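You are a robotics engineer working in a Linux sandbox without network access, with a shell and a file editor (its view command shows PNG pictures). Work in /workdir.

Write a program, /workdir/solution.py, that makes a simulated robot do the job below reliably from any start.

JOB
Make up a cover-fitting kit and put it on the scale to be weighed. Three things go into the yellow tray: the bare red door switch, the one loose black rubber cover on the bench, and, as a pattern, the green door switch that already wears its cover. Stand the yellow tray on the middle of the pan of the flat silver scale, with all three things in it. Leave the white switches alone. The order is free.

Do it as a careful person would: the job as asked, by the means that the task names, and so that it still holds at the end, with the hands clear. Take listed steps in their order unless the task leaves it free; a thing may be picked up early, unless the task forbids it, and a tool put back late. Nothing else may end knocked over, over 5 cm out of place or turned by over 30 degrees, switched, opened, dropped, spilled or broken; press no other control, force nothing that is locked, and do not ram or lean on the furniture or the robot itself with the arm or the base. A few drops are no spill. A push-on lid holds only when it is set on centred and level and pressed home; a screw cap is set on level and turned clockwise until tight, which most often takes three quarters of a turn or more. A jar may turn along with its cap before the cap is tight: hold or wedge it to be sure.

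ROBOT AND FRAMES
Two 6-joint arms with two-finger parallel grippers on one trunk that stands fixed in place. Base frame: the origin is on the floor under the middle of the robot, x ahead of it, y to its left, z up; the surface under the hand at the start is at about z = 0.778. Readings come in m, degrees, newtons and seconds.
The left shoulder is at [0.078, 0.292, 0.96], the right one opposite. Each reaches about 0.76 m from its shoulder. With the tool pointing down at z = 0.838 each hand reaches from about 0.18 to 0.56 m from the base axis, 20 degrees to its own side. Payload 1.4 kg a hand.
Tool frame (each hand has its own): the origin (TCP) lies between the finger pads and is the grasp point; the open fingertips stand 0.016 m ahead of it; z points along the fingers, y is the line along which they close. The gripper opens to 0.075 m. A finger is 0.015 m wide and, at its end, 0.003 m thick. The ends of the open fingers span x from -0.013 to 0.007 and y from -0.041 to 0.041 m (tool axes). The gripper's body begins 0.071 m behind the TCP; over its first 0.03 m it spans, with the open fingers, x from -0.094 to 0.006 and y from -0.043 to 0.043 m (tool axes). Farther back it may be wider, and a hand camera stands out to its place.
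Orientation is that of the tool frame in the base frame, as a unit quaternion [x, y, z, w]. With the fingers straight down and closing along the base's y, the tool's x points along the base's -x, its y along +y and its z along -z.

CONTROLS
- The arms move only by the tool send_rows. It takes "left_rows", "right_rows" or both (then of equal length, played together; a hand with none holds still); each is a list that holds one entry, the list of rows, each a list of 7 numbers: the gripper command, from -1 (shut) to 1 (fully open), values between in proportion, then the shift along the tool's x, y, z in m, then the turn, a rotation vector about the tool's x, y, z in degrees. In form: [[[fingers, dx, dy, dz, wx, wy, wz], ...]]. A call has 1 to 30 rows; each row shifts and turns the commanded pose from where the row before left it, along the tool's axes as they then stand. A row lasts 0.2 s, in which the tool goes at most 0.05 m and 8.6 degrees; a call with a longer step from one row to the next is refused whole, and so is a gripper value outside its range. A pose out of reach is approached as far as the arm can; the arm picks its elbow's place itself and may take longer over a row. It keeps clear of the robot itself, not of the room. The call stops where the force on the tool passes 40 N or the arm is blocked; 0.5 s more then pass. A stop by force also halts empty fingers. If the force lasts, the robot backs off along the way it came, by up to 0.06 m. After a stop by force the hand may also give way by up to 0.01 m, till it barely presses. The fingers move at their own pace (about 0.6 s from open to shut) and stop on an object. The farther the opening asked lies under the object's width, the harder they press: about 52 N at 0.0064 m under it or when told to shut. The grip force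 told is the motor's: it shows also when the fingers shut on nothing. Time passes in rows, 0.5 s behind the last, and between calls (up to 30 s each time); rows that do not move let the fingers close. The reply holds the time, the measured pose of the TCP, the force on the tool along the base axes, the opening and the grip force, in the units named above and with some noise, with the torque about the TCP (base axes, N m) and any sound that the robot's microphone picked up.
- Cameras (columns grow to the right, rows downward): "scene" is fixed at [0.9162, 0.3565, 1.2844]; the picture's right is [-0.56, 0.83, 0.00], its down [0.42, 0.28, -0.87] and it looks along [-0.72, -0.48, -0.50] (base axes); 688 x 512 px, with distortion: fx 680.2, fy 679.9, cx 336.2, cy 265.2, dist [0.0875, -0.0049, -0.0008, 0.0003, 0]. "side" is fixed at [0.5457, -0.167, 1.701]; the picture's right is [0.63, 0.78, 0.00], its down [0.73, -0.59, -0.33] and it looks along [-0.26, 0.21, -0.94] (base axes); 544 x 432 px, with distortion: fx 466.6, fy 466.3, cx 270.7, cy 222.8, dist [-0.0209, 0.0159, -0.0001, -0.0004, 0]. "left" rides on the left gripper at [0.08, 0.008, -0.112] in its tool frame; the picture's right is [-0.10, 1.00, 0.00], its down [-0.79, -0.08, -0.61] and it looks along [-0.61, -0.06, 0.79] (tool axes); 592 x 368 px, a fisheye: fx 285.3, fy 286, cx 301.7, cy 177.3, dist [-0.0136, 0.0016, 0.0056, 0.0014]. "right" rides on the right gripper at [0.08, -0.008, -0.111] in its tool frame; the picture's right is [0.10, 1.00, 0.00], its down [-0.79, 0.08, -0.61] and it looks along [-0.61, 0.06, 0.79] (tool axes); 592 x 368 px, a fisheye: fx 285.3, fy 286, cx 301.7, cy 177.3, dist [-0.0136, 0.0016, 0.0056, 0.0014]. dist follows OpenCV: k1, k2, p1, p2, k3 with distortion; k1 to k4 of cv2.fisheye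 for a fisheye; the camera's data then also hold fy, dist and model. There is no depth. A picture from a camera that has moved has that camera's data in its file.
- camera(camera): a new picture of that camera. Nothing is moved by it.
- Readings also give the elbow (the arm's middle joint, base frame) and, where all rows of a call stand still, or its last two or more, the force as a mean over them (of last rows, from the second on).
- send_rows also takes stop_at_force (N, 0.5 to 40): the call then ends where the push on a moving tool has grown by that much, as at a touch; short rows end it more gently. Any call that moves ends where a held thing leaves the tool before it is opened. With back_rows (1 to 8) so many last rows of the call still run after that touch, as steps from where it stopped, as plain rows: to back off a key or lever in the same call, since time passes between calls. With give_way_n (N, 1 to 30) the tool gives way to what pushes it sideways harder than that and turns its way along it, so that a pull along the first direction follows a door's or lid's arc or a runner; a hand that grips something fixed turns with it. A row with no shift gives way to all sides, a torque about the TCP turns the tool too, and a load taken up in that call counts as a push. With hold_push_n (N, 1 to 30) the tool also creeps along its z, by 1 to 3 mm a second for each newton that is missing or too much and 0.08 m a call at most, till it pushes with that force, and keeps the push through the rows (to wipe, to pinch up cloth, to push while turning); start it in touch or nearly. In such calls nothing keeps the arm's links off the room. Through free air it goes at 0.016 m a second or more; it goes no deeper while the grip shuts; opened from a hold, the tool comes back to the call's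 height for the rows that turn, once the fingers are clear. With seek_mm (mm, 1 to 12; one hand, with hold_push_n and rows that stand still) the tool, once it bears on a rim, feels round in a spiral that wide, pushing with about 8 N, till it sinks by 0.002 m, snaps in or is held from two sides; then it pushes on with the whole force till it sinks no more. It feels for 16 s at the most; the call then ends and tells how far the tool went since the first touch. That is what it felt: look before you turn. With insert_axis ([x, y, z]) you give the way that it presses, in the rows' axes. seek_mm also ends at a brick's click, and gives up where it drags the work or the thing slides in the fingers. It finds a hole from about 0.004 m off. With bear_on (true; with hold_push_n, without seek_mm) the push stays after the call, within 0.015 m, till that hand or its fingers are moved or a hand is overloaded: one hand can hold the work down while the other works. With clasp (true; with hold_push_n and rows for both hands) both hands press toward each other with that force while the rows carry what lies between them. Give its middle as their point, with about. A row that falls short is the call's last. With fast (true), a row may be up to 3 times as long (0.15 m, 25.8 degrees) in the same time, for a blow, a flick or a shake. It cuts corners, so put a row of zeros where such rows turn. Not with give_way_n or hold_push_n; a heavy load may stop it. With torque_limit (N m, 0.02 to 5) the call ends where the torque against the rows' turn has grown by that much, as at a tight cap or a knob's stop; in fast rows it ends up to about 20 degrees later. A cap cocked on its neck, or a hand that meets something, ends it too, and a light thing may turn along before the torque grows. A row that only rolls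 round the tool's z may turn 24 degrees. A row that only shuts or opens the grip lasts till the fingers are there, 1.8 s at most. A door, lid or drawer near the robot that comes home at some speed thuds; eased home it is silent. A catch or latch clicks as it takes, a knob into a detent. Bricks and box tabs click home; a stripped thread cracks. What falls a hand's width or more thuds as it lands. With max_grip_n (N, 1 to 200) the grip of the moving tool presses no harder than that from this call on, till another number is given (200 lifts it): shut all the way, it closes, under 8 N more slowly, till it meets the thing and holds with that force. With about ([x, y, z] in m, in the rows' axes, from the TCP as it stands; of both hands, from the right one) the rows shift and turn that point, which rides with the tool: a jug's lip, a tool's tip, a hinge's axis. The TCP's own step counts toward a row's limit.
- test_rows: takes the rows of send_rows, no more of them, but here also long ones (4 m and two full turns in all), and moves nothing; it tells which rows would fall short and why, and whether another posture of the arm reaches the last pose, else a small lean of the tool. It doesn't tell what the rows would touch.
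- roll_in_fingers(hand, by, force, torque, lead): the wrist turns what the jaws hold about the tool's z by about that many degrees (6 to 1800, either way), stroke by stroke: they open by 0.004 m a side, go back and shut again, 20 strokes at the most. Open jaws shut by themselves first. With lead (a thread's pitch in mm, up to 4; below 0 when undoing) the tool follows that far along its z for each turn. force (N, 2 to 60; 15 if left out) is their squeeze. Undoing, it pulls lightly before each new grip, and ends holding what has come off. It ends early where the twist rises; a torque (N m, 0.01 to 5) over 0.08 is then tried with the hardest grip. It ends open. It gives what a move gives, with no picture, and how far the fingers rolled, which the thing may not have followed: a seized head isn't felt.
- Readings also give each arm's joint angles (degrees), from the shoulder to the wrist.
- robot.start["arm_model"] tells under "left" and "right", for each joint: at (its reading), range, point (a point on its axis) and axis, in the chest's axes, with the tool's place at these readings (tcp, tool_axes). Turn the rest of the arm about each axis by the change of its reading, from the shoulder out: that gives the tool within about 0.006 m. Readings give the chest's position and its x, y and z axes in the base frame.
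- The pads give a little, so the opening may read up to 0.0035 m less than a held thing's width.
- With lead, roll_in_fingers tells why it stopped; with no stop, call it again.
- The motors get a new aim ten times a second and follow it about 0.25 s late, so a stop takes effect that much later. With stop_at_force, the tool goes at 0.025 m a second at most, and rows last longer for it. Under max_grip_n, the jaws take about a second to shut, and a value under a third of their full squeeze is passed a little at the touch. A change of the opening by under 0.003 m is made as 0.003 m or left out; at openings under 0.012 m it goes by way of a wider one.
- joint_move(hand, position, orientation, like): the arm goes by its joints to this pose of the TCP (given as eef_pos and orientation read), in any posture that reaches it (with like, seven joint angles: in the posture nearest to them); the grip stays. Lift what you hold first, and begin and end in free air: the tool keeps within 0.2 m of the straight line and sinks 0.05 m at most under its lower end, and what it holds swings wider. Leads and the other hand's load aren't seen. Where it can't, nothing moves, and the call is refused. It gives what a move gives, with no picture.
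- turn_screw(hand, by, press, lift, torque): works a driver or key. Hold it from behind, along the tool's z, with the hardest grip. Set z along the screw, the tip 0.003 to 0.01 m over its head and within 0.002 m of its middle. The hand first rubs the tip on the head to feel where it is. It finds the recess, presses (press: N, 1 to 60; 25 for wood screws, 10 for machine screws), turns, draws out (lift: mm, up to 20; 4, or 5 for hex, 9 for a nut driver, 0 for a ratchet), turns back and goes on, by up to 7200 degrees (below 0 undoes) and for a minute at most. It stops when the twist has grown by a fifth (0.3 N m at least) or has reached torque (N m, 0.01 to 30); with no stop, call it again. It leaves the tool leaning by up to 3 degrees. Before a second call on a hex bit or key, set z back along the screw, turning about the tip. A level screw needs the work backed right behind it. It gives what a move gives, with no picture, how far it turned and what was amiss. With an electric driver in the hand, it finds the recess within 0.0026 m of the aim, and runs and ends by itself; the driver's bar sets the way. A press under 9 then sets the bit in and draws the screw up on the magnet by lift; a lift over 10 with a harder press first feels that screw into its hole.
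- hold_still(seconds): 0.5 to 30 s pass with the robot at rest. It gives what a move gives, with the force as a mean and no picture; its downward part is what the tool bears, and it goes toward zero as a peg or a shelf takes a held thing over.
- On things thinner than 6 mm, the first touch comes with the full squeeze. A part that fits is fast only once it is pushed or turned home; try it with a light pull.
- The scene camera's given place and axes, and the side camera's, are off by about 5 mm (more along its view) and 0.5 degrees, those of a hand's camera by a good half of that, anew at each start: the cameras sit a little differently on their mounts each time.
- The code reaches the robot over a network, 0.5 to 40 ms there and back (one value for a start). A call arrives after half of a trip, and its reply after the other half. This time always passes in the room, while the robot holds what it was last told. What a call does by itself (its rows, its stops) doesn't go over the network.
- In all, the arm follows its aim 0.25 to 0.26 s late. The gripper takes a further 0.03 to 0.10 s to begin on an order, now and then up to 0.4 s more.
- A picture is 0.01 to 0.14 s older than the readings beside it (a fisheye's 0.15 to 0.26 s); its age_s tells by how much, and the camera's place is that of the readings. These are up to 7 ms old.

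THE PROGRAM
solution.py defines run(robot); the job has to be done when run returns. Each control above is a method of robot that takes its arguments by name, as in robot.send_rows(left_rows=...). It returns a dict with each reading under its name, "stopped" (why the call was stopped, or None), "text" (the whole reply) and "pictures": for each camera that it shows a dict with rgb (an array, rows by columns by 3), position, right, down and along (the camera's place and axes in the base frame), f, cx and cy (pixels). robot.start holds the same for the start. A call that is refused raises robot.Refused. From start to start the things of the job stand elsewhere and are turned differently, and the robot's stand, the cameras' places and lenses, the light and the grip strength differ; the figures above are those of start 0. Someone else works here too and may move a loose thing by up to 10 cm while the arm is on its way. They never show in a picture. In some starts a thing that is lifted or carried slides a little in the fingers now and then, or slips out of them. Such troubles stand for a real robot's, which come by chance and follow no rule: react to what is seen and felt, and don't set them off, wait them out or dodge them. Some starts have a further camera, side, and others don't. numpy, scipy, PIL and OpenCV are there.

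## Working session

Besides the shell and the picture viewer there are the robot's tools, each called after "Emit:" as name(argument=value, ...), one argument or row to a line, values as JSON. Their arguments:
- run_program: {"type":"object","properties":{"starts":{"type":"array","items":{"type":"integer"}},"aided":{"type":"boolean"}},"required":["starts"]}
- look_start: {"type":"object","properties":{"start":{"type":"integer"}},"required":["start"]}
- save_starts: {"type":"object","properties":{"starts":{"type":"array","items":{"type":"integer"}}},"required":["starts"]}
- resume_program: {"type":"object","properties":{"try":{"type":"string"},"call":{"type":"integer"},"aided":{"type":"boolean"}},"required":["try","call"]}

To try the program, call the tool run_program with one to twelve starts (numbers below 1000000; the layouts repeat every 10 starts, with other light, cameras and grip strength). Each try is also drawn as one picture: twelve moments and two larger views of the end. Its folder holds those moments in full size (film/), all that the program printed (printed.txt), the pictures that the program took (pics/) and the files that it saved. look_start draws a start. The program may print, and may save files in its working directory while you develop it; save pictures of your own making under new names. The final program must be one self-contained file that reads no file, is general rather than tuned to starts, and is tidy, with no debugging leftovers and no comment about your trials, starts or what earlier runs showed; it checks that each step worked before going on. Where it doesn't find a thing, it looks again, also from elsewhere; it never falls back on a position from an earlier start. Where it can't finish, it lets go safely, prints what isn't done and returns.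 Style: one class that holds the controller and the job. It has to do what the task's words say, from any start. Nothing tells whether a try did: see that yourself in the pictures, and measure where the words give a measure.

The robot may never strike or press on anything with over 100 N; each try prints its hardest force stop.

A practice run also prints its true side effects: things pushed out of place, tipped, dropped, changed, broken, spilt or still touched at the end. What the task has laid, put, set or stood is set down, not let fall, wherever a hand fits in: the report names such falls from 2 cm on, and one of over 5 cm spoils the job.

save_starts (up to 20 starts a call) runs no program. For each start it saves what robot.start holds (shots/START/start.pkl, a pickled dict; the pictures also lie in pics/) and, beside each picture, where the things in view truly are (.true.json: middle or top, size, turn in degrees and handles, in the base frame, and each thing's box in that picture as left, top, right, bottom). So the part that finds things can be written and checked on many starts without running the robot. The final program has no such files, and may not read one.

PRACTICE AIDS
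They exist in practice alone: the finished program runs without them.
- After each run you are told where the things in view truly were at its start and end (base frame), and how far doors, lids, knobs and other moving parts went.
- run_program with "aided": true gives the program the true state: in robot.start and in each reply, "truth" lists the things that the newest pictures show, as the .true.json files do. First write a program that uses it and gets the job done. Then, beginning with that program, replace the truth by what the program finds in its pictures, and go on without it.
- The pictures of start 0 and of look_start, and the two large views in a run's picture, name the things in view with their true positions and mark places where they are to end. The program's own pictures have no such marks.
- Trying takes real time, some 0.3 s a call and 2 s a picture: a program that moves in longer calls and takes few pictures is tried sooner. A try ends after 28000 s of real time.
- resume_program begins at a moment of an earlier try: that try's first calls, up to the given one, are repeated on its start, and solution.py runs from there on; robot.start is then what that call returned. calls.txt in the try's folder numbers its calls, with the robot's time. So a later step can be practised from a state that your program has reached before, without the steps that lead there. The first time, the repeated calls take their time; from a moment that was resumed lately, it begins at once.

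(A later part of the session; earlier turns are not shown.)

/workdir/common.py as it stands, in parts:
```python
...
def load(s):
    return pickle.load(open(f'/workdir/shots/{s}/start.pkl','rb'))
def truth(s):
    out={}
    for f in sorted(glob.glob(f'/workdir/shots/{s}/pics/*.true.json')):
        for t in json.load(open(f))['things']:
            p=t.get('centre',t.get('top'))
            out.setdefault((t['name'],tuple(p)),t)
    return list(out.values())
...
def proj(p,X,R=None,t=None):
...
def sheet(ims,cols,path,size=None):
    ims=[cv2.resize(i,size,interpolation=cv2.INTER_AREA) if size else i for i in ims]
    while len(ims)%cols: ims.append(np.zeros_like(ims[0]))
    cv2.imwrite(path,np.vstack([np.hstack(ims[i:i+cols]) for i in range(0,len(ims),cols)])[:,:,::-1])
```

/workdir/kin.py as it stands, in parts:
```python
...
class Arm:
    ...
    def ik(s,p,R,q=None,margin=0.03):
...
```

View /workdir/v/a.png

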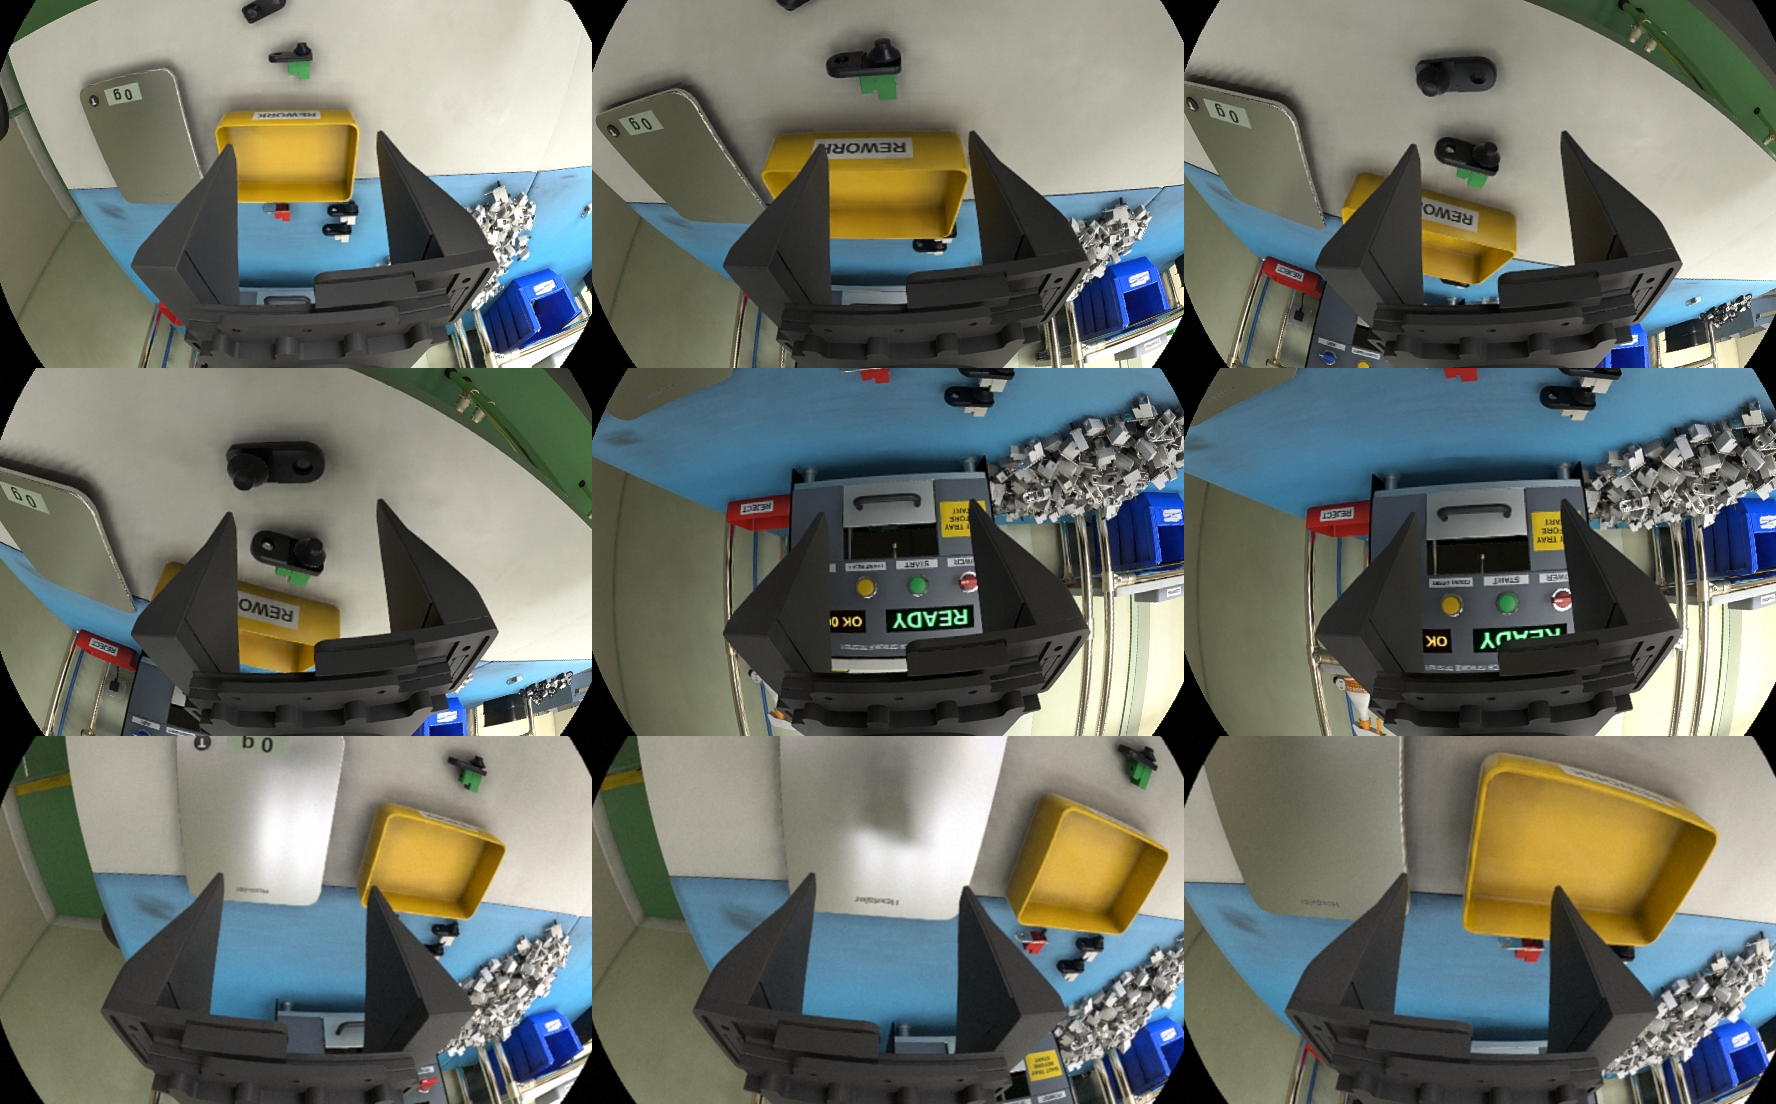

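```bash
cd /workdir; cat > e1.py <<'E'
from common import *
def rrect(a,b,r,n=8,m=10):
    pts=[]
    for k,(sx,sy) in enumerate([(1,1),(-1,1),(-1,-1),(1,-1)]):
        for t in np.linspace(0,np.pi/2,n): pts.append([sx*(a/2-r)+r*np.cos(t+k*np.pi/2),sy*(b/2-r)+r*np.sin(t+k*np.pi/2)])
    pts=np.array(pts+pts[:1]);out=[]
    for p,q in zip(pts[:-1],pts[1:]):
        k=max(1,int(np.linalg.norm(q-p)/0.004))
        out+=[p+(q-p)*i/k for i in range(k)]
    return np.array(out)
def place(P,c,yaw,z):
    a=np.radians(yaw);R=np.array([[np.cos(a),-np.sin(a)],[np.sin(a),np.cos(a)]])
    return np.c_[P@R.T+c[:2],np.full(len(P),z)]
def overlay(p,T,S=1):
    im=cv2.resize(p['rgb'],None,fx=S,fy=S,interpolation=cv2.INTER_CUBIC)
    for t in T:
        if t['name']=='yellow rework tray': X=place(rrect(.17,.12,.012),np.array(t['centre']),t['yaw'],t['centre'][2]+.0225)
        elif t['name']=='parts scale': X=place(rrect(.17,.22,.02),np.array(t['centre']),t['yaw'],.796)
        elif t['name']=='new rubber cover': X=place(rrect(.05,.022,.011),np.array(t['centre']),t['yaw'],.783)
        else: X=np.array([t.get('centre',t.get('top'))])
        for u in (proj(p,X)+.5)*S-.5: cv2.circle(im,(int(round(u[0])),int(round(u[1]))),1,(255,0,255),-1)
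    return im
if __name__=='__main__':
    L=pickle.load(open('runs/002_start0/log.pkl','rb'))['log']
    T=truth(0)
    sheet([overlay(list(L[i]['reply']['pictures'].values())[0],T) for i in (1,5,7,9,12,14,16,18,19)],3,'v/a.png')
    for s in range(20):
      d=load(s)
      for cam in('left','right'):
        p=d['pictures'][cam];X=[];U=[]
        for t in json.load(open(f'shots/{s}/pics/000_{cam}.true.json'))['things']:
            if 'box' in t and t['name'] not in('parts scale','yellow rework tray'):
                b=t['box'];X.append(t['centre']);U.append([(b[0]+b[2])/2,(b[1]+b[3])/2])
        X=np.array(X);U=np.array(U)
        R0=np.array([p['right'],p['down'],p['along']]).T
        f=lambda x:np.r_[(proj(p,X,Rot.from_rotvec(x[:3]).as_matrix()@R0,p['position']+x[3:])-U).ravel(),x[3:]/0.02]
        r=least_squares(f,np.zeros(6),loss='soft_l1')
        tcp=np.array(d[cam+'_eef_pos']);dt=Rot.from_rotvec(r.x[:3]).apply(tcp-p['position'])+p['position']+r.x[3:]-tcp
        print(s,cam,len(X),np.degrees(r.x[:3]).round(1),(r.x[3:]*1e3).round(0),'tcp',(dt*1e3).round(0),np.abs(r.fun).mean().round(2))
E
python3 e1.py
```

```text
0 left 11 [-0.7 -1.1  2.3] [ -1.  -5. -10.] tcp [ 1. -3. -9.] 1.24
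0 right 7 [ 1.2 -0.5  0.6] [ 1.  2. -7.] tcp [ 2.  5. -6.] 0.98
1 left 11 [-0.2 -0.7  1.3] [-3. -8. -2.] tcp [-1. -7. -1.] 1.59
1 right 7 [-1.6  0.4  0.2] [ 3. -3. -9.] tcp [ 2. -6. -9.] 1.26
2 left 8 [ 1.  -0.4 -7.5] [ -3.  10. -10.] tcp [ -4.   1. -10.] 0.84
2 right 5 [-11.5  -0.4  -0.8] [  2.  58. -12.] tcp [  3.  34. -11.] 1.21
3 left 11 [-1.3 -2.9 -0. ] [ -9.  -4. -12.] tcp [-3. -6. -7.] 0.7
3 right 6 [-2.3 -2.   3.4] [ -9.  30. -12.] tcp [ -6.  30. -10.] 1.11
4 left 10 [ 0.1 -1.9 -0.7] [ -7.   1. -18.] tcp [ -3.  -0. -15.] 0.92
4 right 6 [-0.5 -1.4 -0.5] [-9. 22. -5.] tcp [-6. 20. -3.] 1.27
5 left 10 [-0.4 -1.6  3.6] [-10.  -9.  -7.] tcp [-7. -4. -5.] 1.2
5 right 6 [ 0.9 -1.2  1.8] [-10.   2.   1.] tcp [-8.  6.  3.] 1.23
6 left 10 [ 0.4 -2.1 -1.4] [-5.  2. -3.] tcp [-1.  0. -0.] 0.79
6 right 6 [ 1.9 -2.3 -0.6] [-9.  1. -7.] tcp [-5.  4. -3.] 1.32
7 left 9 [2.3 3.7 0.1] [-0.  3.  3.] tcp [-7.  8. -2.] 0.73
7 right 6 [-0.8 -4.2 -1.4] [-14.  20.  -9.] tcp [-6. 17. -3.] 0.93
8 left 11 [2.  5.1 1.9] [18.  4. -1.] tcp [ 8. 11. -8.] 1.02
8 right 8 [ 1.  -2.4 -3.1] [-8.  6. -1.] tcp [-3.  3.  3.] 1.52
9 left 9 [ 0.8  0.9 -1.4] [-6. -1. -5.] tcp [-8. -2. -7.] 0.82
9 right 5 [-1.9  1.6 -0.8] [ 9. 12.  7.] tcp [6. 7. 5.] 0.91
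10 left 11 [-0.4 -0.4  2.4] [-3. -2. -6.] tcp [-2.  1. -6.] 1.12
10 right 8 [ 0.8 -0.8  0.2] [-4.  3. -1.] tcp [-3.  4.  0.] 1.07
11 left 10 [-2.4 -2.2  1.7] [ -8.   1. -24.] tcp [ -3.  -1. -21.] 1.19
11 right 6 [-5.  -0.9 -0.4] [ -3.  19. -12.] tcp [ -2.   9. -12.] 1.03
12 left 9 [-0.  -0.5 -7.7] [-3. 17. -6.] tcp [-4.  6. -5.] 0.82
12 right 5 [-10.3  -0.3  -1.6] [  0.  50. -13.] tcp [  1.  28. -12.] 1.26
13 left 11 [-1.  -2.8  0.2] [-10.   2. -10.] tcp [-5.  1. -6.] 0.84
13 right 6 [-2.2 -1.6  2.5] [-6. 27. -6.] tcp [-4. 26. -4.] 1.12
14 left 10 [ 0.  -1.8 -0.7] [ -7.   6. -11.] tcp [-4.  5. -8.] 0.86
14 right 7 [ 0.6 -1.1 -0.9] [-10.   8.  -2.] tcp [-8.  8. -0.] 1.36
15 left 10 [ 0.  -1.4  3.2] [ -8.  -4. -12.] tcp [ -5.   1. -10.] 0.73
15 right 6 [ 0.9 -1.   1.1] [-8.  1.  0.] tcp [-7.  5.  2.] 1.22
16 left 12 [ 1.8 -1.3 -1.1] [ 0. -6. -3.] tcp [ 2. -4. -1.] 0.92
16 right 7 [ 2.4 -2.3 -1.2] [-7.  5. -1.] tcp [-3.  8.  2.] 1.11
17 left 11 [ 2.   4.8 -0.7] [15.  6.  1.] tcp [ 5.  9. -6.] 1.33
17 right 10 [ 2.  -2.3 -0.8] [ -7.   3. -11.] tcp [-3.  5. -7.] 1.07
18 left 11 [0.9 4.6 1.5] [ 8.  6. -3.] tcp [-1.  9. -9.] 1.26
18 right 9 [ 0.3 -2.7 -3.3] [-5. 11. -2.] tcp [1. 7. 2.] 1.29
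19 left 10 [ 0.4  0.5 -1.1] [  0.  -0. -15.] tcp [ -1.  -1. -16.] 0.85
19 right 5 [-2.5  2.7 -0.7] [17. 12.  1.] tcp [12.  6. -3.] 0.77
```

View /workdir/v/a.png

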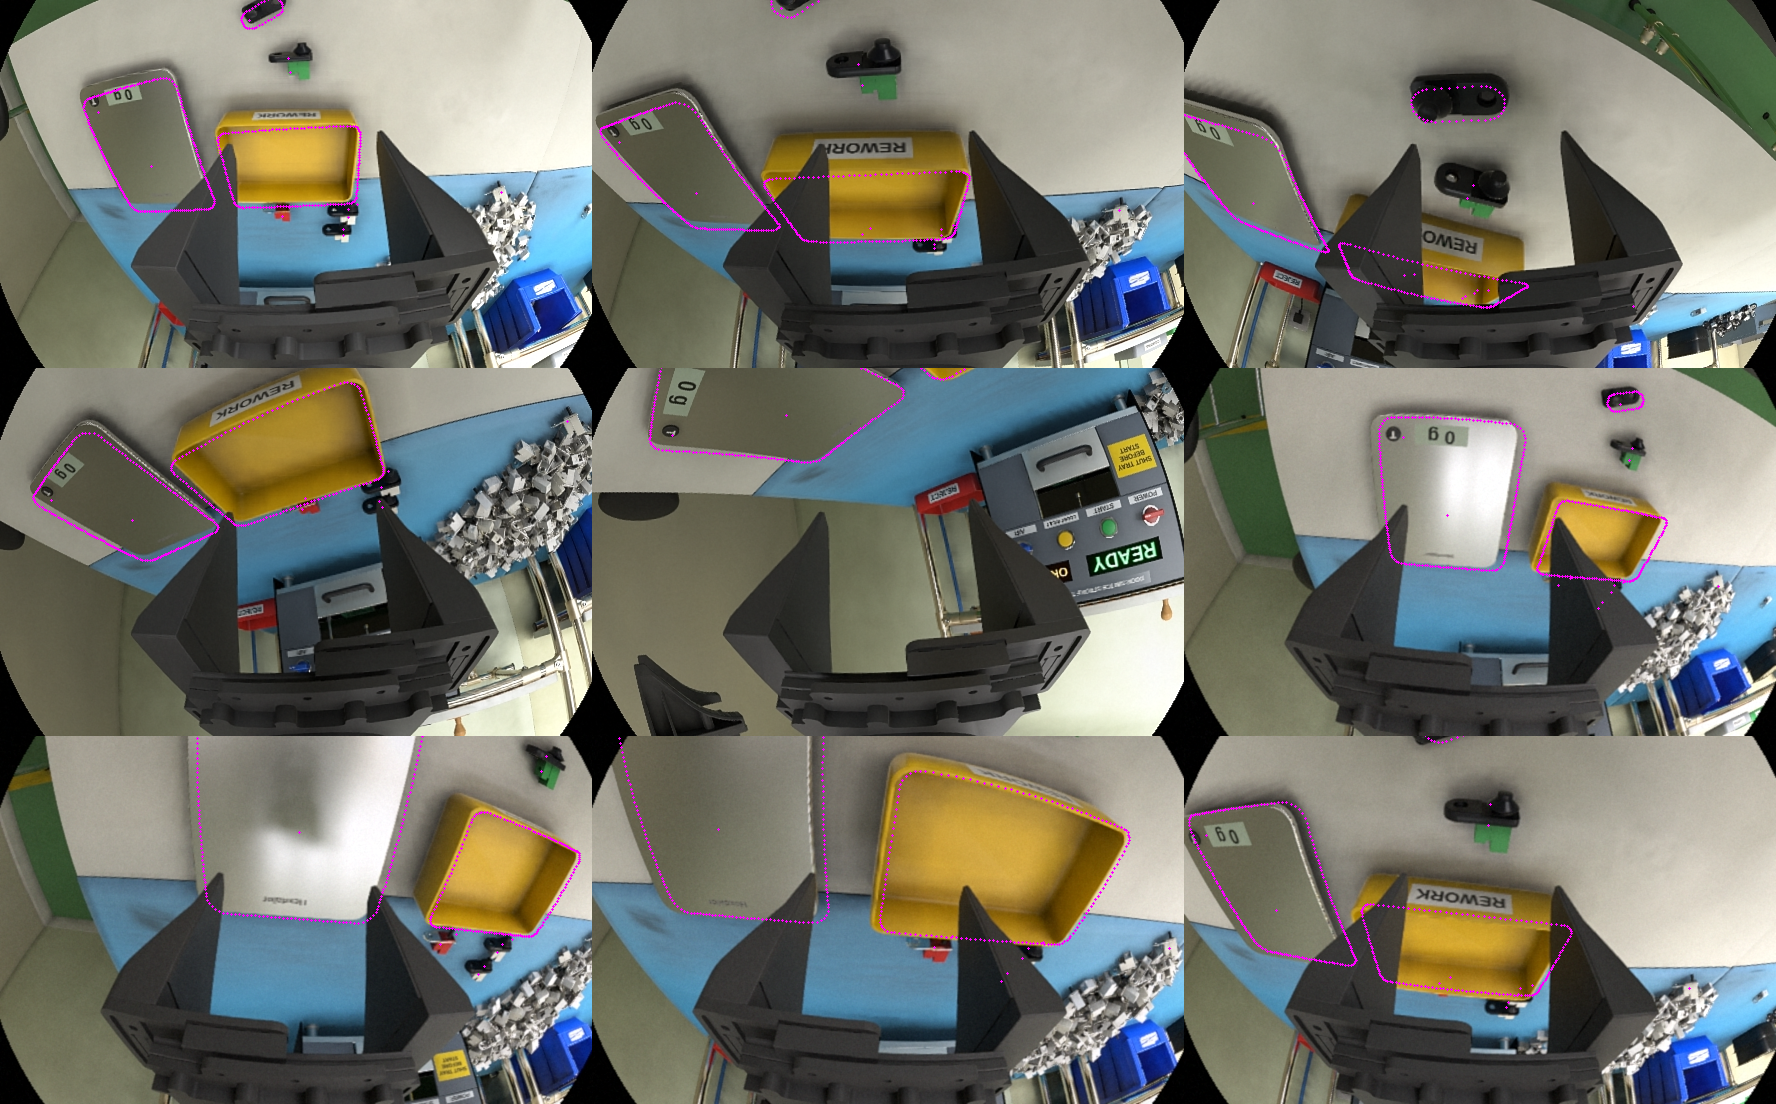

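```bash
cd /workdir; cat kin.py | sed -n '1,/^def orient/p' | head -n -1 > base2.py; cat >> base2.py <<'E'
import pickle, cv2
np.set_printoptions(precision=4,suppress=True,linewidth=200)
def orient(yaw,tilt=0,side=0):
    return Rot.from_euler('ZYX',[yaw,-tilt,side],degrees=True).as_matrix()@np.diag([-1.,1,-1])
class C:
    def __init__(s,robot):
        s.r=robot; s.last=robot.start; s.log=[]; s.grip={'left':1,'right':1}
        s.arm={h:Arm(robot.start['arm_model'][h],np.array(robot.start['chest position'])) for h in('left','right')}
    def pose(s,h):
        return np.array(s.last[h+'_eef_pos']),Rot.from_quat(s.last[h+'_orientation']).as_matrix()
    def q(s,h): return np.radians(np.array(s.last[h+'_joint angles'])[[0,1,3,4,5,6]])
    def ok(s,h,p,R):
        q=s.q(h);p0,R0=s.pose(h);w=Rot.from_matrix(R0.T@R).as_rotvec()
        for t in np.linspace(0,1,6)[1:]:
            q,e=s.arm[h].ik(p0+(p-p0)*t,R0@Rot.from_rotvec(w*t).as_matrix(),q,margin=0.02)
            if e>1e-3 or q[2]<np.radians(28): return False
        return True
    def move(s,h,p,R,step=0.03,hold=1,quiet=False,**kw):
        p=np.array(p,float)
        p0,R0=s.pose(h)
        w=Rot.from_matrix(R0.T@R).as_rotvec()
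        n=int(max(1,np.ceil(np.linalg.norm(p-p0)/step),np.ceil(np.degrees(np.linalg.norm(w))/7)))
        rows=[]
        for i in range(n):
            Ri=R0@Rot.from_rotvec(w*i/n).as_matrix()
            rows.append([s.grip[h],*(Ri.T@(p-p0)/n),*np.degrees(w/n)])
        rows+=[[s.grip[h],0,0,0,0,0,0]]*hold
        rows=[[float(x) for x in r] for r in rows]
        for i in range(0,len(rows),30):
            s.last=s.r.send_rows(**{h+'_rows':[rows[i:i+30]]},**kw)
        pm,Rm=s.pose(h)
        if not quiet: print(h,'t',s.last['time_s'],'cmd',p,'err mm',np.round((pm-p)*1e3,1),'deg',np.round(Rot.from_matrix(Rm@R.T).as_rotvec(degrees=True),1),'F',s.last[h+'_ft_force'],'open',s.last[h+'_opening'],s.last[h+'_grip_force'],s.last['stopped'])
    def snap(s,cam,tag=''):
        r=s.r.camera(camera=cam)
        s.log.append(dict(cam=cam,tag=tag,pic=r['pictures'][cam],truth=r.get('truth'),last={k:v for k,v in s.last.items() if k!='pictures'}))
        return r
    def save(s):
        pickle.dump(dict(start=s.r.start,log=s.log),open('log.pkl','wb'))
E
cat base2.py > solution.py; cat >> solution.py <<'E'
def run(robot):
    c=C(robot)
    rng=np.random.default_rng(1)
    T={t['name']:t for t in robot.start['truth']}
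    tray=np.array(T['yellow rework tray']['centre'])
    c.move('right',(0.25,-0.33,1.0),orient(0,0))
    for h,sg in(('left',1),('right',-1)):
        n=0
        while n<26:
            yaw=rng.uniform(-70,70)-sg*15;tilt=rng.uniform(-15,30);side=rng.uniform(-20,20)
            R=orient(yaw,tilt,side)
            aim=tray+np.array([rng.uniform(-.06,.06),rng.uniform(-.14,.04),0])
            d=np.array([-rng.uniform(0.15,0.6),0,1.]);d/=np.linalg.norm(d)
            cam=aim-R@d*rng.uniform(0.2,0.38)
            p=cam-R@np.array([0.08,0,-0.112])
            if p[2]<0.875 or cam[2]<0.92 or p[0]<0.22 or p[1]*sg<-0.14 or p[0]>0.55 or not c.ok(h,p,R): continue
            c.move(h,p,R,hold=2);c.snap(h,'cal');n+=1
        c.move(h,(0.3,sg*0.1,0.98),orient(0,0))
        c.move(h,(0.25,sg*0.33,1.0),orient(0,0))
    c.snap('scene');c.snap('side')
    c.save()
E
```

```text
(no output)
```

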